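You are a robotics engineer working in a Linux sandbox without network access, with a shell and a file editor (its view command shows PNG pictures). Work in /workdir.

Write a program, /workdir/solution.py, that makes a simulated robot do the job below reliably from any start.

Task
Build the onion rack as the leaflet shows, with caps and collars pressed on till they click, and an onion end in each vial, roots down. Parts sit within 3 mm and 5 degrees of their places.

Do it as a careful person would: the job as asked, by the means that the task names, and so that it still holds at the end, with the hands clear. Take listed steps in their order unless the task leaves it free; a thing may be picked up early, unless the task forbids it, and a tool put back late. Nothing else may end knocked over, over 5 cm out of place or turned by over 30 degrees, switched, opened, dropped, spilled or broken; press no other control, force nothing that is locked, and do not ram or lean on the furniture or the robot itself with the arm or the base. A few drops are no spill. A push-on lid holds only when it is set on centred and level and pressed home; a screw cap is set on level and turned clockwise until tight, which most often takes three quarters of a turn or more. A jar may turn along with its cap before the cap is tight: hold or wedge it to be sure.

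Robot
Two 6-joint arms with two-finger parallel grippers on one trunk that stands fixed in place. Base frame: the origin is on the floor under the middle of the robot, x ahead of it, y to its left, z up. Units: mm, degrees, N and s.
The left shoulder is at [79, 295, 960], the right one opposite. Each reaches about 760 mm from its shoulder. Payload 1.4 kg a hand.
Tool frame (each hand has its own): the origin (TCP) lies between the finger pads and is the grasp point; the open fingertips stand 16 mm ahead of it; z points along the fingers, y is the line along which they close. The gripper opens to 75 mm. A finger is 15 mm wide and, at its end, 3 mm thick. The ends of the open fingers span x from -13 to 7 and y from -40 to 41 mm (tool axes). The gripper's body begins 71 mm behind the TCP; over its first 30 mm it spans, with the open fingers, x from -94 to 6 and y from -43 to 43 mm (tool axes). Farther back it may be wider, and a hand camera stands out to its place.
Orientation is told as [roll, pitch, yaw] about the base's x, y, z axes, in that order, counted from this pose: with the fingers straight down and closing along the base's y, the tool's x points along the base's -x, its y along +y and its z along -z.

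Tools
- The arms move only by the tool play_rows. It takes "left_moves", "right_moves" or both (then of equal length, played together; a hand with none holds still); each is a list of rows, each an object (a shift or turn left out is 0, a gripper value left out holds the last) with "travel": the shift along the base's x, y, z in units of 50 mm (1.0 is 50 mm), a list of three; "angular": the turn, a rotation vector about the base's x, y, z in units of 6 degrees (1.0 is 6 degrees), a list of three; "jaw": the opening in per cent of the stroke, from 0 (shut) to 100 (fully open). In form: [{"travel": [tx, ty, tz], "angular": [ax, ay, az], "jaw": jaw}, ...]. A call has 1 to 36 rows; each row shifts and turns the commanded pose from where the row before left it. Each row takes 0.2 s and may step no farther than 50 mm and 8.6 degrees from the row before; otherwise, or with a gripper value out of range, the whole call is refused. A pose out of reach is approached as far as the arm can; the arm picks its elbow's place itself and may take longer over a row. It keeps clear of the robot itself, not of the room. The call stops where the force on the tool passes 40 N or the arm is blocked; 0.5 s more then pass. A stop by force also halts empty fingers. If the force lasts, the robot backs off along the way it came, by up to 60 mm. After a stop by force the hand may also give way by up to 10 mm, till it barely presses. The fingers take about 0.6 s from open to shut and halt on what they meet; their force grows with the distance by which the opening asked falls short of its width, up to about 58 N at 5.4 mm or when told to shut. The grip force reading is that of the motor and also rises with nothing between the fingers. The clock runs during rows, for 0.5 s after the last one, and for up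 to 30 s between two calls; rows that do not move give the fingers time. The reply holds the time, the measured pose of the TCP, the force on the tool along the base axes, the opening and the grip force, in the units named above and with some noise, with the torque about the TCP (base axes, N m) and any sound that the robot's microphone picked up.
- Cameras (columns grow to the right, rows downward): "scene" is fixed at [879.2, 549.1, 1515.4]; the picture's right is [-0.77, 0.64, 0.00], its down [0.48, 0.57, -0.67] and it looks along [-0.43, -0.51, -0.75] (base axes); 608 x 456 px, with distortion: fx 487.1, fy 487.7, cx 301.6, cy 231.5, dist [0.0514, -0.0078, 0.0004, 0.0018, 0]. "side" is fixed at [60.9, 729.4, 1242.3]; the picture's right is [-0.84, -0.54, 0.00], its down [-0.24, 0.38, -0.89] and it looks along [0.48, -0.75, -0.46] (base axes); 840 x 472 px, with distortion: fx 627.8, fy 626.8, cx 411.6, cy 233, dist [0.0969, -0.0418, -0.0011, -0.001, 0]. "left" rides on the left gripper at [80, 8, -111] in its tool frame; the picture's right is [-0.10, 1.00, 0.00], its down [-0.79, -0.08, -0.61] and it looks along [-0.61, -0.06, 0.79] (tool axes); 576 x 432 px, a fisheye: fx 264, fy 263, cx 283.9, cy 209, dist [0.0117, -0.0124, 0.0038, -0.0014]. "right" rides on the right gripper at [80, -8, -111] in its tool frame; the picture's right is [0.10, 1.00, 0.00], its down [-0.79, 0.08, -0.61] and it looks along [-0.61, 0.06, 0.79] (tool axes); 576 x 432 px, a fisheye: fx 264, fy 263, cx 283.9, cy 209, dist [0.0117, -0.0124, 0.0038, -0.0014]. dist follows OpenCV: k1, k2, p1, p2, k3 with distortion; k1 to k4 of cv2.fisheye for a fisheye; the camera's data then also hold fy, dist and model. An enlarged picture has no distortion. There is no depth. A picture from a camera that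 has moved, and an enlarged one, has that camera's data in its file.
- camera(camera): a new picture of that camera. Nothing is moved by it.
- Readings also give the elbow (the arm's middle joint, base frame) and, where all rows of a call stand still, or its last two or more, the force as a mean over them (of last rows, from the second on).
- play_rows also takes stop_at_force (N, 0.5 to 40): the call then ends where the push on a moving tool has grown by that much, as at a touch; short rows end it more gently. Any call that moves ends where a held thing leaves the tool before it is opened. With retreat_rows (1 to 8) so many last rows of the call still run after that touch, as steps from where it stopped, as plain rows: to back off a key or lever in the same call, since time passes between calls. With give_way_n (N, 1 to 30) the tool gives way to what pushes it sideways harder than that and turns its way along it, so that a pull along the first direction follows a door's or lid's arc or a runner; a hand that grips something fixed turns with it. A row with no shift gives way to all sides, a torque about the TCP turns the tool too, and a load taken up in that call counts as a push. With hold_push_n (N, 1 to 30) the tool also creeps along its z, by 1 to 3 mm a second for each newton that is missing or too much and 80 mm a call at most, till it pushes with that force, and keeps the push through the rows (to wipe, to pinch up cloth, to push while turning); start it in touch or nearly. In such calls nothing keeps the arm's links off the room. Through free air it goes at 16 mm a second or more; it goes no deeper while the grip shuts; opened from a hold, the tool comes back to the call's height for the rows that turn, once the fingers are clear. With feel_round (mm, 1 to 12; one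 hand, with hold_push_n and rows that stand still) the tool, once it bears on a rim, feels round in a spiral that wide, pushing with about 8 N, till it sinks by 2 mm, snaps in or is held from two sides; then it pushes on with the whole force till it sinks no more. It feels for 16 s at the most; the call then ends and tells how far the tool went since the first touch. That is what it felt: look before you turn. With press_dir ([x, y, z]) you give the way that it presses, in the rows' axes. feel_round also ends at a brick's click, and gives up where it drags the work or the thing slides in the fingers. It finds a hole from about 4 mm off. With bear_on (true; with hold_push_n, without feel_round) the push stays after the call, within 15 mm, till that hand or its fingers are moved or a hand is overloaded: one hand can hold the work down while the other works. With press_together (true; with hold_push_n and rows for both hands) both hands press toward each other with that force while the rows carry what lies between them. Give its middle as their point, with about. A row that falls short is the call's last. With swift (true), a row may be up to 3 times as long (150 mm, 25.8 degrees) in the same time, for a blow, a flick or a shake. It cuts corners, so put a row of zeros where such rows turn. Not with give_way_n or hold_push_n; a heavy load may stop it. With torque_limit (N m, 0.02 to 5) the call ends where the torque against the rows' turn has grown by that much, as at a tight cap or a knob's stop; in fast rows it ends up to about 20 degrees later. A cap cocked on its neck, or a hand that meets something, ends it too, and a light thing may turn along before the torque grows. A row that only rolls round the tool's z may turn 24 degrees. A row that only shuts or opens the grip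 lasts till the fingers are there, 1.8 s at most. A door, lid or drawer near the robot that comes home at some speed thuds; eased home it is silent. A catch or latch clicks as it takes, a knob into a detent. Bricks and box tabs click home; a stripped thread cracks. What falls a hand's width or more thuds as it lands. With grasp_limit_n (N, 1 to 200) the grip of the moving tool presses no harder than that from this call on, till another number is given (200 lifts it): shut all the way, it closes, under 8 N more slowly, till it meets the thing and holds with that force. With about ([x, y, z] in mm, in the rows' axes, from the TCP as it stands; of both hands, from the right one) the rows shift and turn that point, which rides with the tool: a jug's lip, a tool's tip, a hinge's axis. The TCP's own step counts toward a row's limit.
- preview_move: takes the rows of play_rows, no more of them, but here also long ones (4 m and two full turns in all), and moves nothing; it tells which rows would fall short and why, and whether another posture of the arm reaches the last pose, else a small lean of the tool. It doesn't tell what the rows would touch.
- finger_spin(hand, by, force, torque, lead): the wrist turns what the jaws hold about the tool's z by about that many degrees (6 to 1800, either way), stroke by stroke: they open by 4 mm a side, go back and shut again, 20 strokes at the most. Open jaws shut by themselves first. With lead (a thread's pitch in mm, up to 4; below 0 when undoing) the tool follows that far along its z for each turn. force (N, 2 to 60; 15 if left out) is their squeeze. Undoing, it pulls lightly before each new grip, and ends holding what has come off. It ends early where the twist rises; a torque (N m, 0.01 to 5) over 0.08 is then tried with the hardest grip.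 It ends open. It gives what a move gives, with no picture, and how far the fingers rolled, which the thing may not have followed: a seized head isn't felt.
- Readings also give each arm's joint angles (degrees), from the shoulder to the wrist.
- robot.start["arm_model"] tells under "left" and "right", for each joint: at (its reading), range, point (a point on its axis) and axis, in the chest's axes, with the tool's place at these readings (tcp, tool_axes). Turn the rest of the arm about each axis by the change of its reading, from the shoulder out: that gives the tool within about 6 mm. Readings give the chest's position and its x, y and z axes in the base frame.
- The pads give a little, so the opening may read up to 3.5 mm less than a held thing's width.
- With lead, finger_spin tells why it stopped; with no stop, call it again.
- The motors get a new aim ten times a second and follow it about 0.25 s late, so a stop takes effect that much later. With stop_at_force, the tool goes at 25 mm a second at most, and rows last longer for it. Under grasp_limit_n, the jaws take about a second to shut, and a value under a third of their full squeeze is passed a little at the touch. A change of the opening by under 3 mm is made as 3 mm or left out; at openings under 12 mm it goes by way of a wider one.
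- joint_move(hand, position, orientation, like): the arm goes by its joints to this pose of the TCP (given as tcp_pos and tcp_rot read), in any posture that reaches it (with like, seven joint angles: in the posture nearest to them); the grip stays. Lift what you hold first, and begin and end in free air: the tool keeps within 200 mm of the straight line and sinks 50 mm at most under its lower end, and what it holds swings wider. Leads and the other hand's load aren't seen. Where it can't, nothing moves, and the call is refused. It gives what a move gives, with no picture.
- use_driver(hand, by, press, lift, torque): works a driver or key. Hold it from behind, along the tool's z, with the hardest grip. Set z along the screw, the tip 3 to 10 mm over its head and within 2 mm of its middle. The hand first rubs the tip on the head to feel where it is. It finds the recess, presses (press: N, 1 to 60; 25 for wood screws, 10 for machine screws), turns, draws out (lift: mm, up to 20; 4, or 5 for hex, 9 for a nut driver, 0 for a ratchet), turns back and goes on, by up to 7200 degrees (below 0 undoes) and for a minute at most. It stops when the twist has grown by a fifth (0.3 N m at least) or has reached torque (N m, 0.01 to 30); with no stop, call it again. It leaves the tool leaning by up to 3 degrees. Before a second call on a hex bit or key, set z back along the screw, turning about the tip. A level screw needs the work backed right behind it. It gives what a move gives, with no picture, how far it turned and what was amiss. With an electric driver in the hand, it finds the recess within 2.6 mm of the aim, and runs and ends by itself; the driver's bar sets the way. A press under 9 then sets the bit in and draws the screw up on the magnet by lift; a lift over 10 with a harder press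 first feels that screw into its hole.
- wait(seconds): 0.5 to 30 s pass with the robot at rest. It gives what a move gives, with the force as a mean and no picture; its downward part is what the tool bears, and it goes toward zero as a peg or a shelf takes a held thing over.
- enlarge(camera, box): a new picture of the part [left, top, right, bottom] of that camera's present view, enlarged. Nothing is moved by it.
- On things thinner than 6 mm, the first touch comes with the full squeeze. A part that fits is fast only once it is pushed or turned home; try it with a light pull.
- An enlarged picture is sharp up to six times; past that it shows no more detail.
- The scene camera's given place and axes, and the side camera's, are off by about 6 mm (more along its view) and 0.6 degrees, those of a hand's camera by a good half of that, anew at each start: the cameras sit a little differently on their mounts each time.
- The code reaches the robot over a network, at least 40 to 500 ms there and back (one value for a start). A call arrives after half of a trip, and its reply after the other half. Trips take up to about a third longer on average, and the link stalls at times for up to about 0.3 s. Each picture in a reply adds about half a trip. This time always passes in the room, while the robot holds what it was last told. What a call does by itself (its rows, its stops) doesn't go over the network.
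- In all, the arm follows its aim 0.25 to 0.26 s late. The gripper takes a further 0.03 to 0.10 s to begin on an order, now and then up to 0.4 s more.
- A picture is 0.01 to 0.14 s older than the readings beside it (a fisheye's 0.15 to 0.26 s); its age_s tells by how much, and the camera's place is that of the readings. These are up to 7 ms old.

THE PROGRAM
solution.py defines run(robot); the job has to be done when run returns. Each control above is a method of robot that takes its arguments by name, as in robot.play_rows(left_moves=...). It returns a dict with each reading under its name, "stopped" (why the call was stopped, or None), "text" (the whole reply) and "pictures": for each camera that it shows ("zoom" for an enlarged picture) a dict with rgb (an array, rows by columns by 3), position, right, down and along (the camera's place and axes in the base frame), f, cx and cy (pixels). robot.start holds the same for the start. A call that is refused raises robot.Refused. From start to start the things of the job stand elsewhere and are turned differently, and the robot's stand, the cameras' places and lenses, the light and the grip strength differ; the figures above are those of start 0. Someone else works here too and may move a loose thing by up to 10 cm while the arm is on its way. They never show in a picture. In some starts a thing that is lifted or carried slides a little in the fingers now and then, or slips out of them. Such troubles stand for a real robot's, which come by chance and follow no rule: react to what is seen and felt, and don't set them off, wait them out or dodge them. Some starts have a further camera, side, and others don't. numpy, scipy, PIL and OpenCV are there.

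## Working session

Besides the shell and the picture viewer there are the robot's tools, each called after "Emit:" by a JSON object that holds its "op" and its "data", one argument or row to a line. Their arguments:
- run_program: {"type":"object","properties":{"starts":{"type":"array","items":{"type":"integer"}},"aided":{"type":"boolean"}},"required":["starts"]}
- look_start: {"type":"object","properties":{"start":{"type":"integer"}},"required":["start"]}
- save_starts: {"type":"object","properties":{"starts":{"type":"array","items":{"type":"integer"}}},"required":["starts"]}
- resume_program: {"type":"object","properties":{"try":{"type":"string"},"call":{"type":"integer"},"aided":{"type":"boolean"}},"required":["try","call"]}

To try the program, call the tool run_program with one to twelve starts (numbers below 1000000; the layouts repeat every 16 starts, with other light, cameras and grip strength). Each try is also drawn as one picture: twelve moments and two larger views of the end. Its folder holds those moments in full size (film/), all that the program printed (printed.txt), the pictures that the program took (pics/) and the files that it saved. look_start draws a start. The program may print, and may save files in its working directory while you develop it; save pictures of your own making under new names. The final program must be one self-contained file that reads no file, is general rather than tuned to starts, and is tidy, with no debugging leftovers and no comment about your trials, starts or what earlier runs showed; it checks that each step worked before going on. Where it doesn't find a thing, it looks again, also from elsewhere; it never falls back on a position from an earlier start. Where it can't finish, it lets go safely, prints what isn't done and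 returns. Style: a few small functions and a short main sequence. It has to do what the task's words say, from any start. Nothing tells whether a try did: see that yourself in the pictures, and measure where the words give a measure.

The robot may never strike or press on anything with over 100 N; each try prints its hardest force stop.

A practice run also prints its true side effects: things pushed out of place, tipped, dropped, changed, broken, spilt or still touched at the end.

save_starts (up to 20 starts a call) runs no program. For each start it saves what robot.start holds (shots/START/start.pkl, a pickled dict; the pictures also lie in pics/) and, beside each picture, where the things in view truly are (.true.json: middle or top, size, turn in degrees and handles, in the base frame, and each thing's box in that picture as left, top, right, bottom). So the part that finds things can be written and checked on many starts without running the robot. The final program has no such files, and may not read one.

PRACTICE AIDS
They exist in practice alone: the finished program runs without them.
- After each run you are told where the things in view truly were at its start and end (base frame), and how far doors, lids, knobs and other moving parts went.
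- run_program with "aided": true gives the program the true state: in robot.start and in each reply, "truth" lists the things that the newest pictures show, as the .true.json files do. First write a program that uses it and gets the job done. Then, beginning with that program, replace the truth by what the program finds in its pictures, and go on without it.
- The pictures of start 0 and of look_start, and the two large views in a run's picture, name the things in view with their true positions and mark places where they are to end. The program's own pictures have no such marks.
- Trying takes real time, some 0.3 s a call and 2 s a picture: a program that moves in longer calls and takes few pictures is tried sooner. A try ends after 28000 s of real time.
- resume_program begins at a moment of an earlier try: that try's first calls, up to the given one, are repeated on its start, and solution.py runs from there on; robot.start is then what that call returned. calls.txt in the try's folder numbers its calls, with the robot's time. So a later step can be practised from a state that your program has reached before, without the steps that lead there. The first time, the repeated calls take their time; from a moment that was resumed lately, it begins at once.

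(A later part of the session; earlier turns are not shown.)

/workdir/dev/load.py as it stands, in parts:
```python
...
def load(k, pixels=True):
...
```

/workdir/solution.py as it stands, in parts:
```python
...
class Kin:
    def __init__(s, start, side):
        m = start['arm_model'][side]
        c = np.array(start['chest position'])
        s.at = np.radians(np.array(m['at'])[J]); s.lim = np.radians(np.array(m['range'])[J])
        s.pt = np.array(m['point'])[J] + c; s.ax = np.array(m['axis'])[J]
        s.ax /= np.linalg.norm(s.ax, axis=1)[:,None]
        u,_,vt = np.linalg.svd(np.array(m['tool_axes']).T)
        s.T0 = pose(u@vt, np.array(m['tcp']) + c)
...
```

View /workdir/pics/a.png

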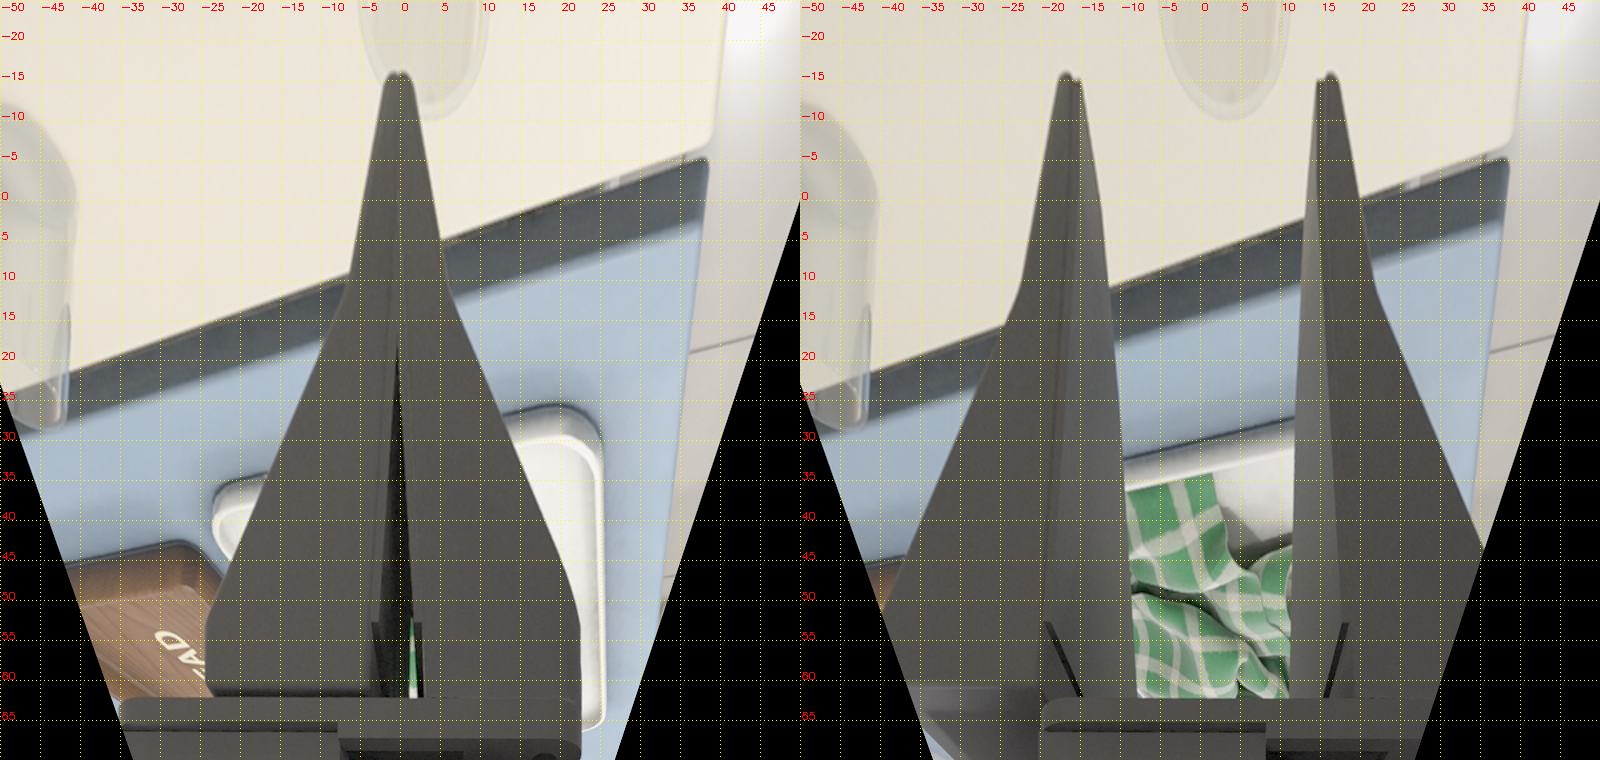

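```bash
cd /workdir; mkdir -p src; cat > src/1_geometry.py <<'E'
"""Builds the green onion rack: posts, rail, caps, vials, collars and onions, in the leaflet's order.

Poses are 4 x 4 matrices in mm, angles are in degrees. Each arm first calibrates itself on the slate base, and
every part is then found, gripped, lined up and checked by fitting its outline to the hand cameras' pictures.
"""
import cv2
import numpy as np
from scipy import ndimage
from scipy.optimize import least_squares
from scipy.spatial.transform import Rotation

X, Y, Z = np.eye(3)
inv = np.linalg.inv
norm = np.linalg.norm


class Trouble(Exception):
    """A step did not work out."""


# ---------------------------------------------------------------- geometry

def shift(*v):
    v = np.asarray(v[0] if len(v) == 1 else v, float)
    pose = np.tile(np.eye(4), v.shape[:-1] + (1, 1))
    pose[..., :3, 3] = v
    return pose


def turn(axis, angle):
    angle = np.radians(angle)
    i, j = {'x': (1, 2), 'y': (2, 0), 'z': (0, 1)}[axis]
    pose = np.tile(np.eye(4), np.shape(angle) + (1, 1))
    pose[..., i, i] = pose[..., j, j] = np.cos(angle)
    pose[..., j, i], pose[..., i, j] = np.sin(angle), -np.sin(angle)
    return pose


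def frame(axes, origin):
    pose = shift(origin)
    pose[:3, :3] = Rotation.from_matrix(axes).as_matrix()
    return pose


def twist(v):
    """The pose for three shifts and a rotation vector."""
    pose = shift(v[:3])
    pose[:3, :3] = cv2.Rodrigues(np.radians(v[3:]))[0]
    return pose


def gap_between(a, b):
    """The shift and the rotation vector, both in base axes, that lead from pose a to pose b."""
    spin = Rotation.from_matrix(b[:3, :3] @ a[:3, :3].T).as_rotvec(degrees=True)
    return np.r_[b[:3, 3] - a[:3, 3], spin]


def displaced(pose, v):
    """The pose shifted, and turned about its own origin, by v in base axes."""
    return shift(pose[:3, 3]) @ twist(v) @ shift(-pose[:3, 3]) @ pose


def carry(pose, points):
    return np.asarray(points, float) @ np.swapaxes(pose[..., :3, :3], -1, -2) + pose[..., None, :3, 3]


def raised(pose, height):
    return shift(0, 0, height) @ pose


def yaw_of(pose):
    return np.degrees(np.arctan2(pose[1, 0], pose[0, 0]))


def tilt_of(pose):
    return np.degrees(np.arccos(np.clip(pose[2, 2], -1, 1)))


def wrap(angle, period=360):
    return (angle + period / 2) % period - period / 2


def tool_pose(point, heading, pitch):
    """The tool at a point with its pads upright, its fingers leaning by pitch from straight down toward heading."""
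    return shift(point) @ turn('z', heading) @ turn('y', 180 - np.asarray(pitch))

E
cat > src/2_parts.py <<'E'

# ---------------------------------------------------------------- the parts

TABLE = 740.0
SOCKETS, WELLS = (-132, 132), (-84, -28, 28, 84)
# A part is a stack of boxes and cylinders, each (half length, half width, radius, bottom, top), from its foot up.
SHAPES = {
    'base': [(155, 45, 0, 0, 28)],
    'rail': [(152, 25, 0, 0, 12)],
    'post': [(13, 13, 0, 0, 56), (0, 0, 6, 56, 79)],
    'cap': [(0, 0, 12, 0, 17.8)],
    'vial': [(0, 0, 16, 0, 88)],
    'collar': [(0, 0, 13.5, 0, 7), (0, 0, 17, 7, 19)],
    'onion': [(0, 0, 6, 10, 120), (0, 0, 3, 120, 135)],
}
# Openings in a part's top, each (place along x, half side, radius).
HOLES = {
    'base': [(x, 13.5, 0) for x in SOCKETS] + [(x, 0, 16.7) for x in WELLS],
    'rail': [(x, 0, 6.6) for x in SOCKETS] + [(x, 0, 16.7) for x in WELLS],
    'collar': [(0, 0, 12)],
}


class Thing:
    """A part or an obstacle at a pose."""

    def __init__(self, kind, pose, solids=None):
        self.kind, self.pose, self.solids = kind, pose, solids or SHAPES[kind]
        self.height = self.solids[-1][4]

    @property
    def middle(self):
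        return carry(self.pose, [[0, 0, self.height / 2]])[0]

    def distance(self, points):
        """How far points lie outside the thing."""
        p = np.abs(carry(inv(self.pose), points) - [0, 0, -1000]) - [0, 0, 1000]
        best = np.inf
        for hx, hy, radius, low, high in self.solids:
            dx, dy = p[..., 0] - hx, p[..., 1] - hy
            side = np.hypot(np.maximum(dx, 0), np.maximum(dy, 0)) + np.minimum(np.maximum(dx, dy), 0) - radius
            end = np.maximum(low - p[..., 2], p[..., 2] - high)
            outside = np.hypot(np.maximum(side, 0), np.maximum(end, 0))
            best = np.minimum(best, outside + np.minimum(np.maximum(side, end), 0))
        return best

    def hides(self, eye, points, margin):
        """Which points the thing, grown by the margin, hides from the eye."""
        start = carry(inv(self.pose), [eye])[0]
        ray = carry(inv(self.pose), points) - start + 1e-9
        hidden = np.zeros(len(points), bool)
        for hx, hy, radius, low, high in self.solids:
            a = (np.array([-hx - radius, -hy - radius, low]) - margin - start) / ray
            b = (np.array([hx + radius, hy + radius, high]) + margin - start) / ray
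            enter, leave = np.minimum(a, b).max(1), np.maximum(a, b).min(1)
            if radius:
                length = (ray[:, :2] ** 2).sum(1)
                nearest = -ray[:, :2] @ start[:2] / length
                chord = nearest ** 2 - (start[:2] @ start[:2] - (radius + margin) ** 2) / length
                half = np.sqrt(np.maximum(chord, 0))
                enter, leave = np.maximum(enter, nearest - half), np.minimum(leave, nearest + half)
            hidden |= (enter < leave) & (enter < 1) & (leave > 0)
        return hidden

    def edges(self, eye):
        """Points on the edges that the thing shows to the eye, and the edges' directions there."""
        ex, ey, _ = carry(inv(self.pose), [eye])[0]
        step = 5.0 if self.kind in ('base', 'rail') else 2.0
        lines = [outline(half, half, radius, self.height, step, x) for x, half, radius in HOLES.get(self.kind, [])]
        for hx, hy, radius, low, high in self.solids:
            lines.append(outline(hx, hy, radius, high, step))
            if self.kind == 'base':
                continue
            lines.append(outline(hx, hy, radius, low, step))
            if radius:
                angles = np.arctan2(ey, ex) + np.array([-1, 1]) * np.arccos(min(1, radius / np.hypot(ex, ey + 1e-9)))
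                corners = radius * np.c_[np.cos(angles), np.sin(angles)]
            else:
                corners = np.array([(hx, hy), (-hx, hy), (-hx, -hy), (hx, -hy)])
            lines += [segment((*corner, low), (*corner, high), 2.0) for corner in corners]
        points, directions = (np.vstack(column) for column in zip(*lines))
        points, directions = carry(self.pose, points), directions @ self.pose[:3, :3].T
        shown = ~self.hides(eye, points, -0.15)
        return points[shown], directions[shown]


def segment(a, b, step):
    a, b = np.array(a, float), np.array(b, float)
    count = max(3, int(norm(b - a) / step))
    return a + np.outer((np.arange(count) + 0.5) / count, b - a), np.tile((b - a) / norm(b - a), (count, 1))


def outline(hx, hy, radius, z, step, x=0):
    """Points and directions round a level circle or rectangle."""
    if radius:
        a = np.linspace(0, 2 * np.pi, max(12, int(2 * np.pi * radius / step)), endpoint=False)
        return np.c_[x + radius * np.cos(a), radius * np.sin(a), z + 0 * a], np.c_[-np.sin(a), np.cos(a), 0 * a]
    corners = [(x + hx, hy, z), (x - hx, hy, z), (x - hx, -hy, z), (x + hx, -hy, z)]
    sides = [segment(corners[i - 1], corners[i], step) for i in range(4)]
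    return tuple(np.vstack(column) for column in zip(*sides))

E
python3 - <<'E'
s=open('src/2_parts.py').read()
s=s.replace("""        p = np.abs(carry(inv(self.pose), points) - [0, 0, -1000]) - [0, 0, 1000]
""","""        p = carry(inv(self.pose), points)
""").replace("dx, dy = p[..., 0] - hx, p[..., 1] - hy","dx, dy = np.abs(p[..., 0]) - hx, np.abs(p[..., 1]) - hy")
open('src/2_parts.py','w').write(s)
E
cat > src/3_vision.py <<'E'

# ---------------------------------------------------------------- pictures

def sample(image, pixels, outside=None):
    """The image's values at pixel positions of any shape."""
    flat = pixels.reshape(-1, 2).astype(np.float32)
    grid = np.vstack([flat, np.zeros((-len(flat) % 1024, 2), np.float32)]).reshape(-1, 1024, 2)
    border = cv2.BORDER_REPLICATE if outside is None else cv2.BORDER_CONSTANT
    values = cv2.remap(image, grid, None, cv2.INTER_LINEAR, borderMode=border, borderValue=outside or 0)
    return values.reshape(-1, *image.shape[2:])[:len(flat)].reshape(*pixels.shape[:-1], *image.shape[2:])


class View:
    """A hand camera's picture, wide or enlarged, with the camera's pose and a map of what the hand hides."""

    def __init__(self, picture):
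        self.rgb = picture['rgb']
        self.focal = np.array([picture['f'], picture.get('fy', picture['f'])])
        self.centre = np.array([picture['cx'], picture['cy']])
        self.fisheye = picture['dist'] if picture.get('model') == 'fisheye' else None
        self.pose = frame(np.array([picture['right'], picture['down'], picture['along']]).T, picture['position'])
        self.tone = cv2.GaussianBlur(np.sqrt(self.rgb.astype(np.float32) + 4), (0, 0), 0.8)
        self.blind = np.zeros(self.rgb.shape[:2], np.float32)
        if self.fisheye is not None:
            rows, columns = np.indices(self.blind.shape)
            self.blind[np.hypot(columns - self.centre[0], rows - self.centre[1]) > 1.06 * self.focal[0]] = 1

    @property
    def eye(self):
        return self.pose[:3, 3]

    def project(self, points):
        p = (np.asarray(points, float) - self.eye) @ self.pose[:3, :3]
        if self.fisheye is None:
            return p[..., :2] / np.maximum(p[..., 2:], 1) * self.focal + self.centre
        radius = np.hypot(p[..., 0], p[..., 1]) + 1e-9
        angle = np.minimum(np.arctan2(radius, p[..., 2]), 1.5)
        bent = angle * np.polyval([*self.fisheye[3::-1], 1], angle ** 2)
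        return p[..., :2] * (bent / radius)[..., None] * self.focal + self.centre

    def cover(self, points):
        """Marks the convex hull of the points as hidden."""
        hull = cv2.convexHull(np.clip(self.project(points), -3000, 3000).astype(np.int32))
        cv2.fillConvexPoly(self.blind, hull, 1)
        cv2.polylines(self.blind, [hull], True, 1, 2 + int(self.focal[0] / 100))

    def shows(self, pixels):
        return sample(self.blind, pixels, outside=1) < 0.01

    def edge_pixels(self, points, directions):
        """Where edge points fall in the picture, and the unit vectors across the edges there."""
        pixels = self.project(points)
        along = self.project(points + 0.1 * directions) - pixels
        return pixels, along[:, ::-1] * [-1, 1] / (norm(along, axis=1, keepdims=True) + 1e-9)

    def slopes(self, blur):
        tone = cv2.GaussianBlur(self.tone, (0, 0), blur)
        return cv2.Sobel(tone, -1, 1, 0) * (blur / 4), cv2.Sobel(tone, -1, 0, 1) * (blur / 4)

    def nearest_edges(self, pixels, across, reach, strong):
        """How far across each expected edge the picture's edge lies, and how clear it is, from 0 to 1."""
        steps = np.arange(-reach - 1.5, reach + 1.51, 0.5)
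        lines = pixels[:, None] + steps[:, None] * across[:, None]
        along = across[:, None, ::-1] * [-1, 1] * max(1, self.focal[0] / 500)
        profile = sum(sample(self.tone, lines + k * along) for k in (-1, 0, 1)) / 3
        slope, steps = norm(profile[:, 2:] - profile[:, :-2], axis=2), steps[1:-1]
        peak = np.pad((slope[:, 1:-1] >= slope[:, 2:]) & (slope[:, 1:-1] > slope[:, :-2]), ((0, 0), (1, 1)))
        merit = peak * np.minimum(slope, 1.5 * strong) * np.exp(-0.5 * (steps / (0.6 * reach)) ** 2)
        best, row = np.clip(merit.argmax(1), 1, len(steps) - 2), np.arange(len(pixels))
        a, b, c = (slope[row, best + k] for k in (-1, 0, 1))
        offset = steps[best] + 0.5 * np.clip(0.5 * (a - c) / (a - 2 * b + c - 1e-9), -1, 1)
        return offset, np.minimum(b / strong, 1) * peak[row, best]


def visible_edges(view, things, others):
    """The things' edge points that neither they, the others nor the hand hide, and the contrast to expect."""
    found = []
    for thing in things:
        points, directions = thing.edges(view.eye)
        shown = view.shows(view.project(points))
        for other in (*things, *others):
            if other is not thing:
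                shown &= ~other.hides(view.eye, points, -0.15 if other in things else 1.5)
        found.append((points[shown], directions[shown], np.full((shown.sum(), 1), FAINT.get(thing.kind, 0.4))))
    return (np.vstack(column) for column in zip(*found))


FAINT = {'vial': 0.12}


def align(view, things, pivot, spread, reach, others=(), turns=(0,)):
    """Fits things, as one body, to a picture.

    They may shift and turn about the pivot pose's axes by about spread (three mm, three degrees); they are looked
    for within reach mm and at the given turns about the pivot's z. Returns the motion that puts them right and
    the share of their edges that the picture then confirms.
    """
    spread = np.array(spread, float)
    scale = view.focal[0] / np.mean([norm(thing.middle - view.eye) for thing in things])
    stride = max(1.5, reach * scale / 12)

    def motion(x):
        return pivot @ twist(x * spread) @ inv(pivot)

    def look(x):
        move = motion(x)
        points, directions, strong = visible_edges(
            view, [Thing(thing.kind, move @ thing.pose, thing.solids) for thing in things], others)
        if len(points) < 12:
            raise Trouble('out of sight')
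        pixels, across = view.edge_pixels(points, directions)
        rates = [view.project(carry(motion(x + 0.01 * e) @ inv(move), points)) - pixels for e in np.eye(6)]
        return pixels, across, strong, np.stack(rates, 2) / 0.01

    try:
        x = best_start(view, look, [np.r_[np.zeros(5), angle / spread[5]] for angle in turns], reach * scale, stride)
        for width in np.geomspace(max(4, 2.5 * stride), 2, 7):
            pixels, across, strong, rates = look(x)
            offset, clear = view.nearest_edges(pixels, across, width, strong)
            rates, step = np.einsum('ni,nik->nk', across, rates), np.zeros(6)
            for _ in range(8):
                weight = 4 * clear / (1 + ((offset - rates @ step) / max(0.45, 0.15 * width)) ** 2) ** 2
                step = np.linalg.solve(rates.T @ (weight[:, None] * rates) + np.eye(6), rates.T @ (weight * offset) - x)
            x = x + step
    except Trouble:
        return np.eye(4), 0.0
    close = np.abs(offset - rates @ step) < max(0.8, 0.3 * scale)
    return motion(x), float(np.mean(close * clear))


def best_start(view, look, starts, reach, stride):
    """Slides the expected edges over the picture and gives the parameters at which most of them meet an edge."""
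    slope_u, slope_v = view.slopes(max(1, 0.6 * stride))
    steps = stride * np.arange(-np.ceil(reach / stride), np.ceil(reach / stride) + 1)
    slides = np.stack(np.meshgrid(steps, steps), -1).reshape(-1, 2)
    best = (-np.inf, None)
    for x in starts:
        pixels, across, strong, rates = look(x)
        at = pixels + slides[:, None]
        du, dv = sample(slope_u, at), sample(slope_v, at)
        cu, cv = across[:, :1], across[:, 1:]
        contrast = norm(du * cu + dv * cv, axis=2) - norm(dv * cu - du * cv, axis=2)
        merit = (np.clip(contrast / strong[:, 0] / 2, -1, 1) * view.shows(at)).mean(1)
        merit *= 1 - 0.1 * (norm(slides, axis=1) / (reach + stride)) ** 2
        if merit.max() > best[0]:
            rates = rates.reshape(-1, 6)
            wanted = np.tile(slides[merit.argmax()], len(pixels))
            best = (merit.max(), x + np.linalg.solve(rates.T @ rates + len(pixels) * stride ** 2 * np.eye(6), rates.T @ wanted))
    return best[1]

E
sed -i 's/^    return best\[1\]$/    return best[1]/' src/3_vision.py
python3 - <<'E'
s=open('src/3_vision.py').read()
s=s.replace("merit = peak * np.minimum(slope, 1.5 * strong)","merit = peak * np.minimum(slope, 1.5 * strong)").replace("np.minimum(b / strong, 1) * peak","np.minimum(b / strong[:, 0], 1) * peak")
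open('src/3_vision.py','w').write(s)
E
cat > src/4_arm.py <<'E'

# ---------------------------------------------------------------- the arms

UPPER, FORE, WRIST = 264.0, np.array([245.0, 0, 60]), 74.0
TOOL = turn('y', 90) @ shift(44, 0, 166.3)
FRICTION = np.array([0.25, 0.8, 0.55, 0.45, 0.5, 0.45])
FULL_GAP = 75.0
FINGERTIP = np.array([6.0, 1.5, 16.0])
# A finger's corners as (x, distance from its pad, z) in tool axes.
FINGER = np.array([(x, y, z) for x, thick, z in [(6.5, 2.5, 16), (-6.5, 2.5, 16), (7, 6, -10), (-29, 6, -10),
                                                 (7, 23, -52), (-60, 16, -38), (7, 23, -62), (-98, 23, -50)]
                   for y in (0, thick)])


def hand_pieces(gap):
    """The corners of the two fingers and of the gripper's body in tool axes."""
    fingers = [(FINGER + [0, gap / 2, 0]) * [1, side, 1] for side in (-1, 1)]
    half = max(45, gap / 2 + 25)
    return fingers + [np.array([(x, y, z) for x in (8, -98) for y in np.linspace(-half, half, 7) for z in (-58, -88)])]


def forward(q):
    """The tool's pose, seen from the shoulder's foot, for the joint angles."""
    a, b, c, d, e, f = np.moveaxis(q, -1, 0)
    return (turn('z', a) @ shift(20, 0, 0) @ turn('y', b) @ shift(0, 0, UPPER) @ turn('y', c - 90) @ shift(FORE)
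            @ turn('y', d) @ shift(WRIST, 0, 0) @ turn('z', e) @ turn('x', f) @ TOOL)


def inverse(pose):
    """The joint angles for tool poses, and how many degrees each pose is inside the arm's limits."""
    hand = pose @ inv(TOOL)
    a = np.degrees(np.arctan2(hand[..., 1, 3], hand[..., 0, 3]))
    hand = turn('z', -a) @ hand
    pitch = np.arctan2(-hand[..., 2, 0], hand[..., 0, 0])
    e, f = np.degrees([np.arcsin(np.clip(hand[..., 1, 0], -1, 1)), np.arctan2(-hand[..., 1, 2], hand[..., 1, 1])])
    out, up = hand[..., 0, 3] - 20 - WRIST * np.cos(pitch), hand[..., 2, 3] + WRIST * np.sin(pitch)
    span, fore = np.hypot(out, up), norm(FORE)
    bend = np.degrees(np.arccos(np.clip((span ** 2 - UPPER ** 2 - fore ** 2) / (2 * UPPER * fore), -1, 1)))
    lean = np.arccos(np.clip((UPPER ** 2 + span ** 2 - fore ** 2) / (2 * UPPER * span), -1, 1))
    b, c = np.degrees(np.arctan2(out, up) - lean), bend + np.degrees(np.arctan2(FORE[2], FORE[0]))
    d = np.degrees(pitch) - (b + c - 90)
    slack = np.min([bend - 8 - np.maximum(span - UPPER - fore, 0), 150 - c, 88 - abs(d), 88 - abs(e), 118 - abs(f),
                    100 - b, b + 45, 100 - abs(a)], axis=0)
    return np.stack([a, b, c, d, e, f], -1), slack


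class Arm:
    """One arm with its gripper and camera. Its poses are true ones: the readings, corrected by the calibration."""

    def __init__(self, robot, side):
        self.robot, self.side, self.sign = robot, side, 1 if side == 'left' else -1
        start = robot.start
        joints = np.array(start['arm_model'][side]['point']) + start['chest position']
        self.shoulder = shift(*joints[0, :2], joints[1, 2])
        self.foot, self.zero, self.flex, self.fix = self.shoulder, np.zeros(6), np.eye(4), np.eye(4)
        self.reply, self.jaw, self.lag = start, 100.0, np.zeros(6)
        self.aim = self.reading
        self.given_mount = inv(self.reading) @ View(start['pictures'][side]).pose
        self.mount = self.given_mount
        self.sightings = []

    @property
    def reading(self):
        roll, pitch, yaw = self.reply[self.side + '_tcp_rot']
        return shift(self.reply[self.side + '_tcp_pos']) @ turn('z', yaw) @ turn('y', pitch) @ turn('x', roll) \
            @ turn('y', 180)

    @property
    def gap(self):
        return self.reply[self.side + '_finger_gap']

    @property
    def pose(self):
        return self.true(self.joints(self.reading))

    def joints(self, reading):
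        return inverse(inv(self.shoulder) @ reading)[0]

    def true(self, q):
        return self.fix @ self.foot @ forward(q + self.zero) @ self.flex

    def solve(self, pose):
        q, slack = inverse(inv(self.fix @ self.foot) @ pose @ inv(self.flex))
        return q - self.zero, slack - 1

    def play(self, path, jaw=None, **options):
        """Sends the arm through joint angles, a row each, and tells whether it got through without a stop."""
        rows = []
        self.jaw = self.jaw if jaw is None else float(np.clip(100 * jaw / FULL_GAP, 0, 100))
        for aim in self.shoulder @ forward(np.array(path)):
            step = gap_between(self.aim, aim)
            count = int(max(norm(step[:3]) / 48, norm(step[3:]) / 8.3)) + 1
            rows += [{'travel': list(step[:3] / count / 50), 'angular': list(step[3:] / count / 6), 'jaw': self.jaw}] * count
            self.aim = aim
        for first in range(0, len(rows), 36):
            self.reply = self.robot.play_rows(**{self.side + '_moves': rows[first:first + 36]}, **options)
            if self.reply['stopped'] or 'short by' in self.reply['text']:
                self.aim = self.reading
                return False
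        return True

    def glide(self, pose, pace=30.0, straight=False, **options):
        """Moves to a pose by about pace mm a row, easing in and out, in a line or by the joints."""
        here, (goal, _) = self.pose, self.solve(pose)
        step = gap_between(here, pose)
        count = int(max(norm(step[:3]) / pace, norm(step[3:]) * 5 / pace) * 1.4) + 2
        shares = (1 - np.cos(np.linspace(0, np.pi, count + 1)[1:])) / 2
        if straight:
            path = self.solve(np.array([displaced(here, share * step) for share in shares]))[0]
        else:
            path = goal + np.outer(1 - shares, self.joints(self.reading) - goal)
        return self.play(path, **options)

    def view(self, picture):
        """Makes a view of this hand's picture, with the true camera pose and the hand masked."""
        view = View(picture)
        view.q = self.joints(view.pose @ inv(self.given_mount))
        view.pose = self.true(view.q) @ self.mount
        for piece in hand_pieces(self.gap):
            view.cover(carry(view.pose @ inv(self.mount), piece))
        return view

    def look(self, points=None, margin=12):
        """Takes a wide picture, or an enlarged one round the points."""
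        if points is None:
            return self.view(self.robot.camera(camera=self.side)['pictures'][self.side])
        wide = View(self.robot.start['pictures'][self.side])
        wide.pose = self.pose @ self.mount
        pixels, size = wide.project(points), np.array(wide.rgb.shape[1::-1])
        half = np.clip(np.ptp(pixels, axis=0).max() / 2 + margin, 50, 170)
        centre = np.clip((pixels.min(0) + pixels.max(0)) / 2, half, size - half)
        box = [int(edge) for edge in (*(centre - half), *(centre + half))]
        return self.view(self.robot.enlarge(camera=self.side, box=box)['pictures']['zoom'])

    def find_fingertips(self):
        """Corrects the camera's place on the hand from where it sees the two open fingertips."""
        tips = np.array([(FINGERTIP + [0, self.gap / 2, 0]) * [1, side, 1] for side in (-1, 1)])
        view = self.look(carry(self.pose, tips), 25)
        view.pose = self.given_mount
        bright = ndimage.gaussian_filter(view.rgb.max(2).astype(float), 0.8)
        seen = []
        for u, v in view.project(tips).astype(int):
            half = int(0.085 * view.focal[0])
            left, top = max(u - half, 0), max(v - half, 0)
            patch = bright[top:v + half, left:u + half]
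            labels, _ = ndimage.label(patch < np.percentile(patch, [3, 60]) @ [0.6, 0.4])
            rows, columns = np.nonzero(labels == np.bincount(labels[-1], labels[-1] > 0).argmax())
            seen.append([left + columns[rows <= rows.min() + 0.004 * view.focal[0]].mean(), top + rows.min() - 0.5])
        fit = least_squares(lambda x: (view.project(tips + x) - seen).ravel(), np.zeros(3))
        if np.abs(fit.fun).max() > 0.007 * view.focal[0] or norm(fit.x) > 16:
            return False
        self.mount = shift(-fit.x) @ self.given_mount
        return True

    def calibrate(self, base):
        """Fits the joints' zero errors to all sightings of the base; its pose is taken as known only roughly."""
        q, seen = (np.array(column) for column in zip(*self.sightings))
        spread = np.r_[[1, 1, 1.5, 3, 3, 3], [1.5] * 3, [0.6] * 3, [40, 40, 10, 0.01, 0.01, 10]]

        def misfit(x):
            x = x * spread
            cameras = self.shoulder @ forward(q + x[:6]) @ twist(x[6:12]) @ self.mount
            errors = np.array([gap_between(a, b) for a, b in zip(cameras, displaced(base, x[12:]) @ seen)])
            return np.r_[(errors / [1.5, 1.5, 1.5, 0.3, 0.3, 0.3]).ravel(), x / spread]

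        fit = least_squares(misfit, np.zeros(18), loss='soft_l1')
        x = fit.x * spread
        self.zero, self.flex, self.fix = x[:6], twist(x[6:12]), np.eye(4)
        self.foot = base @ inv(displaced(base, x[12:])) @ self.shoulder
        return np.abs(fit.fun[:-18]).reshape(-1, 6).max(1)

E
cat > src/5_survey.py <<'E'

# ---------------------------------------------------------------- finding things

def colours(view):
    """Redness, greenness and brightness of each pixel, as logarithms relative to the table top."""
    if not hasattr(view, 'colours'):
        r, g, b = np.moveaxis(np.log(cv2.GaussianBlur(view.rgb.astype(np.float32), (0, 0), 1.0) + 6), 2, 0)
        channels = np.dstack([r - b, g - (r + b) / 2, (r + g + b) / 3])
        pixels = view.project(grid((400, 620), (-420, 350), 10, TABLE))
        values = sample(channels, pixels)[view.shows(pixels)]
        view.colours = channels - np.median(values[values[:, 2] >= np.percentile(values[:, 2], 40)], axis=0)
    return view.colours


def grid(xs, ys, step, z):
    x, y = np.meshgrid(np.arange(*xs, step), np.arange(*ys, step), indexing='ij')
    return np.dstack([x, y, np.full(x.shape, z)])


def spot_base(view):
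    """A first idea of the base's pose: the best place for a slate-coloured rectangle with lighter surroundings."""
    points = grid((200, 800), (-450, 400), 5, TABLE + 22)
    pixels = view.project(points)
    red, _, bright = np.moveaxis(sample(colours(view), pixels), 2, 0)
    slate = (((red < -0.2) & (bright < -0.3)) - 0.4) * view.shows(pixels)
    best = (-np.inf,)
    for yaw in range(0, 180, 5):
        distance = Thing('base', turn('z', yaw)).distance(grid((-190, 191), (-190, 191), 5, 14) * [1, 1, 1])
        merit = cv2.filter2D(slate, -1, (distance <= 0) - 0.7 * (distance > 10) * (distance < 30), borderType=0)
        best = max(best, (merit.max(), yaw, *points.reshape(-1, 3)[merit.argmax()]))
    return shift(*best[2:4], TABLE) @ turn('z', best[1])


def sight_base(arm, view, base, rough):
    """Fits the base to a picture and, where that succeeds, keeps the sighting for the arm's calibration."""
    thing = Thing('base', base)
    for spread, reach, turns in rough * [([15, 15, 15, 4, 4, 4], 45, range(-9, 10, 3))] + [([6, 6, 6, 1, 1, 1], 12, [0])]:
        move, share = align(view, [thing], shift(thing.middle), spread, reach, turns=turns)
        thing.pose = move @ thing.pose
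    if share > 0.6:
        arm.sightings.append((view.q, inv(thing.pose) @ view.pose))
    return share


def viewpoint(arm, target, heading, pitch, distance, aside=0):
    """The tool's pose at which the hand camera sees the target well above the fingers."""
    pose = tool_pose([0, 0, 0], heading, pitch)
    sight = pose[:3, :3] @ [-0.3, aside, 0.95]
    return shift(target - distance * sight / norm(sight) - pose[:3, :3] @ arm.mount[:3, 3]) @ pose

E
cat > build.sh <<'E'
#!/bin/bash
# usage: build.sh [extra dev files...]  -> solution.py ; dev/lib.py holds the sources alone
cd /workdir; cat src/*.py > dev/lib.py; cat dev/lib.py "$@" > solution.py; python3 -m py_compile solution.py
E
chmod +x build.sh; ./build.sh; cd dev; python3 - <<'E'
from lib import *; from load import *
import time
np.set_printoptions(precision=2,suppress=True,linewidth=160)
class R: pass
for key in('004_start0','004_start4'):
  L=load(key); st=L[0][3]; rb=R(); rb.start=st
  tb=[t for t in st['truth'] if t['name']=='slate base'][0]
  for side in('left','right'):
    a=Arm(rb,side); q=a.joints(a.reading); print(q,st[side+'_joint angles'],gap_between(a.true(q),a.reading),tb['centre'],tb['yaw'])
    pics=[r['pictures'][side] for n,name,kw,r in L if name=='camera' and kw['camera']==side]
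    base=None; t=time.time(); sh=[]
    for p in pics[:10]:
        v=a.view(p)
        if base is None: base=spot_base(v); print('spot',base[:3,3],yaw_of(base))
        sh.append(sight_base(a,v,base,len(a.sightings)<3))
        if a.sightings: res=a.calibrate(base)
    print(np.array(sh),res,'\n',a.zero,gap_between(np.eye(4),a.flex),gap_between(a.shoulder,a.foot),time.time()-t)
E
```

```text
[-14.15  10.58  88.64  80.64  -0.58 -14.15] [14.1, 10.7, 0.0, 88.6, 80.7, 89.4, 14.1] [-0.  0.  0. -0. -0. -0.] [530.0, -42.0, 754.0] -85.0
spot [510. -45. 740.] 90.0
[0.96 0.99 0.89 0.97 0.96 0.99 0.99 0.99 0.98 0.97] [0.63 2.43 0.8  0.64 1.3  0.74 0.73 0.35 0.68 1.52] 
 [-0.13  0.54 -0.8   0.68  0.92 -3.32] [-4.93 -2.34  2.14  0.07  0.04  0.06] [ 7.93 35.68 -0.82  0.   -0.   -4.87] 2.2795588970184326
[-25.11   6.41 101.87  72.    -0.35 -24.81] [-25.1, 6.5, 0.0, 101.8, 72.0, 90.4, -24.8] [-0.  0.  0.  0.  0.  0.] [530.0, -42.0, 754.0] -85.0
spot [515. -45. 740.] 95.0
[0.99 0.72 0.97 1.   1.   0.99 0.99 0.98 0.96 1.  ] [0.38 6.68 0.9  0.54 0.78 0.93 0.56 1.22 0.57 0.44] 
 [ 0.07  0.2   0.18 -0.95 -0.81  0.71] [ 3.07  1.72 -1.17 -0.05 -0.23 -0.12] [-18.44  -4.35   4.03  -0.    -0.     0.23] 2.2322933673858643
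[-34.26  20.82  82.91  75.52  -0.58 -34.06] [34.2, 20.9, 0.0, 82.9, 75.5, 89.4, 34.1] [ 0. -0.  0. -0. -0.  0.] [420.0, -120.0, 754.0] -88.0
spot [ 430. -170.  740.] 95.0
[0.52 0.64 0.57 0.61 0.74 0.6  0.69 0.59 0.58 0.57] [6.76 2.28 1.64 1.36] 
 [ 0.23 -3.44  6.38 -0.85 -1.96  7.29] [-0.9   1.13  0.49 -0.68  0.88 -0.  ] [-10.55 -30.7   -1.58  -0.     0.     5.49] 2.1395931243896484
[-35.21   4.72  98.48  76.79  -0.72 -34.91] [-35.2, 4.7, 0.0, 98.6, 76.7, 90.7, -34.9] [-0.  0.  0. -0. -0. -0.] [420.0, -120.0, 754.0] -88.0
spot [ 425. -100.  740.] 95.0
[0.99 0.97 0.99 0.85 0.95 0.95 0.97 1.   0.99 0.99] [0.88 0.94 0.74 2.83 0.32 0.84 1.04 0.55 1.68 1.01] 
 [ 0.09  0.06  0.3   0.29 -1.18 -0.31] [ 1.18  0.77 -0.64  0.42  0.03 -0.1 ] [15.37  2.55  2.7  -0.   -0.    3.13] 2.0483763217926025
```

```bash
cd /workdir && cat build.sh && wc -l src/*.py dev/*.py && cat src/1_geometry.py src/2_parts.py
```

```text
#!/bin/bash
# usage: build.sh [extra dev files...]  -> solution.py ; dev/lib.py holds the sources alone
cd /workdir; cat src/*.py > dev/lib.py; cat dev/lib.py "$@" > solution.py; python3 -m py_compile solution.py
   86 src/1_geometry.py
  101 src/2_parts.py
  150 src/3_vision.py
  171 src/4_arm.py
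   50 src/5_survey.py
   32 dev/cal1.py
   27 dev/cal2.py
   36 dev/cam0.py
   26 dev/exp1.py
   24 dev/exp2.py
   37 dev/exp3.py
   62 dev/fit0.py
   45 dev/kin.py
  558 dev/lib.py
   18 dev/load.py
   16 dev/logger.py
 1439 total
"""Builds the green onion rack: posts, rail, caps, vials, collars and onions, in the leaflet's order.

Poses are 4 x 4 matrices in mm, angles are in degrees. Each arm first calibrates itself on the slate base, and
every part is then found, gripped, lined up and checked by fitting its outline to the hand cameras' pictures.
"""
import cv2
import numpy as np
from scipy import ndimage
from scipy.optimize import least_squares
from scipy.spatial.transform import Rotation

X, Y, Z = np.eye(3)
inv = np.linalg.inv
norm = np.linalg.norm


class Trouble(Exception):
    """A step did not work out."""


# ---------------------------------------------------------------- geometry

def shift(*v):
    v = np.asarray(v[0] if len(v) == 1 else v, float)
    pose = np.tile(np.eye(4), v.shape[:-1] + (1, 1))
    pose[..., :3, 3] = v
    return pose


def turn(axis, angle):
    angle = np.radians(angle)
    i, j = {'x': (1, 2), 'y': (2, 0), 'z': (0, 1)}[axis]
    pose = np.tile(np.eye(4), np.shape(angle) + (1, 1))
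    pose[..., i, i] = pose[..., j, j] = np.cos(angle)
    pose[..., j, i], pose[..., i, j] = np.sin(angle), -np.sin(angle)
    return pose


def frame(axes, origin):
    pose = shift(origin)
    pose[:3, :3] = Rotation.from_matrix(axes).as_matrix()
    return pose


def twist(v):
    """The pose for three shifts and a rotation vector."""
    pose = shift(v[:3])
    pose[:3, :3] = cv2.Rodrigues(np.radians(v[3:]))[0]
    return pose


def gap_between(a, b):
    """The shift and the rotation vector, both in base axes, that lead from pose a to pose b."""
    spin = Rotation.from_matrix(b[:3, :3] @ a[:3, :3].T).as_rotvec(degrees=True)
    return np.r_[b[:3, 3] - a[:3, 3], spin]


def displaced(pose, v):
    """The pose shifted, and turned about its own origin, by v in base axes."""
    return shift(pose[:3, 3]) @ twist(v) @ shift(-pose[:3, 3]) @ pose


def carry(pose, points):
    return np.asarray(points, float) @ np.swapaxes(pose[..., :3, :3], -1, -2) + pose[..., None, :3, 3]


def raised(pose, height):
    return shift(0, 0, height) @ pose


def yaw_of(pose):
    return np.degrees(np.arctan2(pose[1, 0], pose[0, 0]))


def tilt_of(pose):
    return np.degrees(np.arccos(np.clip(pose[2, 2], -1, 1)))


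def wrap(angle, period=360):
    return (angle + period / 2) % period - period / 2


def tool_pose(point, heading, pitch):
    """The tool at a point with its pads upright, its fingers leaning by pitch from straight down toward heading."""
    return shift(point) @ turn('z', heading) @ turn('y', 180 - np.asarray(pitch))


# ---------------------------------------------------------------- the parts

TABLE = 740.0
SOCKETS, WELLS = (-132, 132), (-84, -28, 28, 84)
# A part is a stack of boxes and cylinders, each (half length, half width, radius, bottom, top), from its foot up.
SHAPES = {
    'base': [(155, 45, 0, 0, 28)],
    'rail': [(152, 25, 0, 0, 12)],
    'post': [(13, 13, 0, 0, 56), (0, 0, 6, 56, 79)],
    'cap': [(0, 0, 12, 0, 17.8)],
    'vial': [(0, 0, 16, 0, 88)],
    'collar': [(0, 0, 13.5, 0, 7), (0, 0, 17, 7, 19)],
    'onion': [(0, 0, 6, 10, 120), (0, 0, 3, 120, 135)],
}
# Openings in a part's top, each (place along x, half side, radius).
HOLES = {
    'base': [(x, 13.5, 0) for x in SOCKETS] + [(x, 0, 16.7) for x in WELLS],
    'rail': [(x, 0, 6.6) for x in SOCKETS] + [(x, 0, 16.7) for x in WELLS],
    'collar': [(0, 0, 12)],
}


class Thing:
    """A part or an obstacle at a pose."""

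    def __init__(self, kind, pose, solids=None):
        self.kind, self.pose, self.solids = kind, pose, solids or SHAPES[kind]
        self.height = self.solids[-1][4]

    @property
    def middle(self):
        return carry(self.pose, [[0, 0, self.height / 2]])[0]

    def distance(self, points):
        """How far points lie outside the thing."""
        p = carry(inv(self.pose), points)
        best = np.inf
        for hx, hy, radius, low, high in self.solids:
            dx, dy = np.abs(p[..., 0]) - hx, np.abs(p[..., 1]) - hy
            side = np.hypot(np.maximum(dx, 0), np.maximum(dy, 0)) + np.minimum(np.maximum(dx, dy), 0) - radius
            end = np.maximum(low - p[..., 2], p[..., 2] - high)
            outside = np.hypot(np.maximum(side, 0), np.maximum(end, 0))
            best = np.minimum(best, outside + np.minimum(np.maximum(side, end), 0))
        return best

    def hides(self, eye, points, margin):
        """Which points the thing, grown by the margin, hides from the eye."""
        start = carry(inv(self.pose), [eye])[0]
        ray = carry(inv(self.pose), points) - start + 1e-9
        hidden = np.zeros(len(points), bool)
        for hx, hy, radius, low, high in self.solids:
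            a = (np.array([-hx - radius, -hy - radius, low]) - margin - start) / ray
            b = (np.array([hx + radius, hy + radius, high]) + margin - start) / ray
            enter, leave = np.minimum(a, b).max(1), np.maximum(a, b).min(1)
            if radius:
                length = (ray[:, :2] ** 2).sum(1)
                nearest = -ray[:, :2] @ start[:2] / length
                chord = nearest ** 2 - (start[:2] @ start[:2] - (radius + margin) ** 2) / length
                half = np.sqrt(np.maximum(chord, 0))
                enter, leave = np.maximum(enter, nearest - half), np.minimum(leave, nearest + half)
            hidden |= (enter < leave) & (enter < 1) & (leave > 0)
        return hidden

    def edges(self, eye):
        """Points on the edges that the thing shows to the eye, and the edges' directions there."""
        ex, ey, _ = carry(inv(self.pose), [eye])[0]
        step = 5.0 if self.kind in ('base', 'rail') else 2.0
        lines = [outline(half, half, radius, self.height, step, x) for x, half, radius in HOLES.get(self.kind, [])]
        for hx, hy, radius, low, high in self.solids:
            lines.append(outline(hx, hy, radius, high, step))
            if self.kind == 'base':
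                continue
            lines.append(outline(hx, hy, radius, low, step))
            if radius:
                angles = np.arctan2(ey, ex) + np.array([-1, 1]) * np.arccos(min(1, radius / np.hypot(ex, ey + 1e-9)))
                corners = radius * np.c_[np.cos(angles), np.sin(angles)]
            else:
                corners = np.array([(hx, hy), (-hx, hy), (-hx, -hy), (hx, -hy)])
            lines += [segment((*corner, low), (*corner, high), 2.0) for corner in corners]
        points, directions = (np.vstack(column) for column in zip(*lines))
        points, directions = carry(self.pose, points), directions @ self.pose[:3, :3].T
        shown = ~self.hides(eye, points, -0.15)
        return points[shown], directions[shown]


def segment(a, b, step):
    a, b = np.array(a, float), np.array(b, float)
    count = max(3, int(norm(b - a) / step))
    return a + np.outer((np.arange(count) + 0.5) / count, b - a), np.tile((b - a) / norm(b - a), (count, 1))


def outline(hx, hy, radius, z, step, x=0):
    """Points and directions round a level circle or rectangle."""
    if radius:
        a = np.linspace(0, 2 * np.pi, max(12, int(2 * np.pi * radius / step)), endpoint=False)
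        return np.c_[x + radius * np.cos(a), radius * np.sin(a), z + 0 * a], np.c_[-np.sin(a), np.cos(a), 0 * a]
    corners = [(x + hx, hy, z), (x - hx, hy, z), (x - hx, -hy, z), (x + hx, -hy, z)]
    sides = [segment(corners[i - 1], corners[i], step) for i in range(4)]
    return tuple(np.vstack(column) for column in zip(*sides))
```

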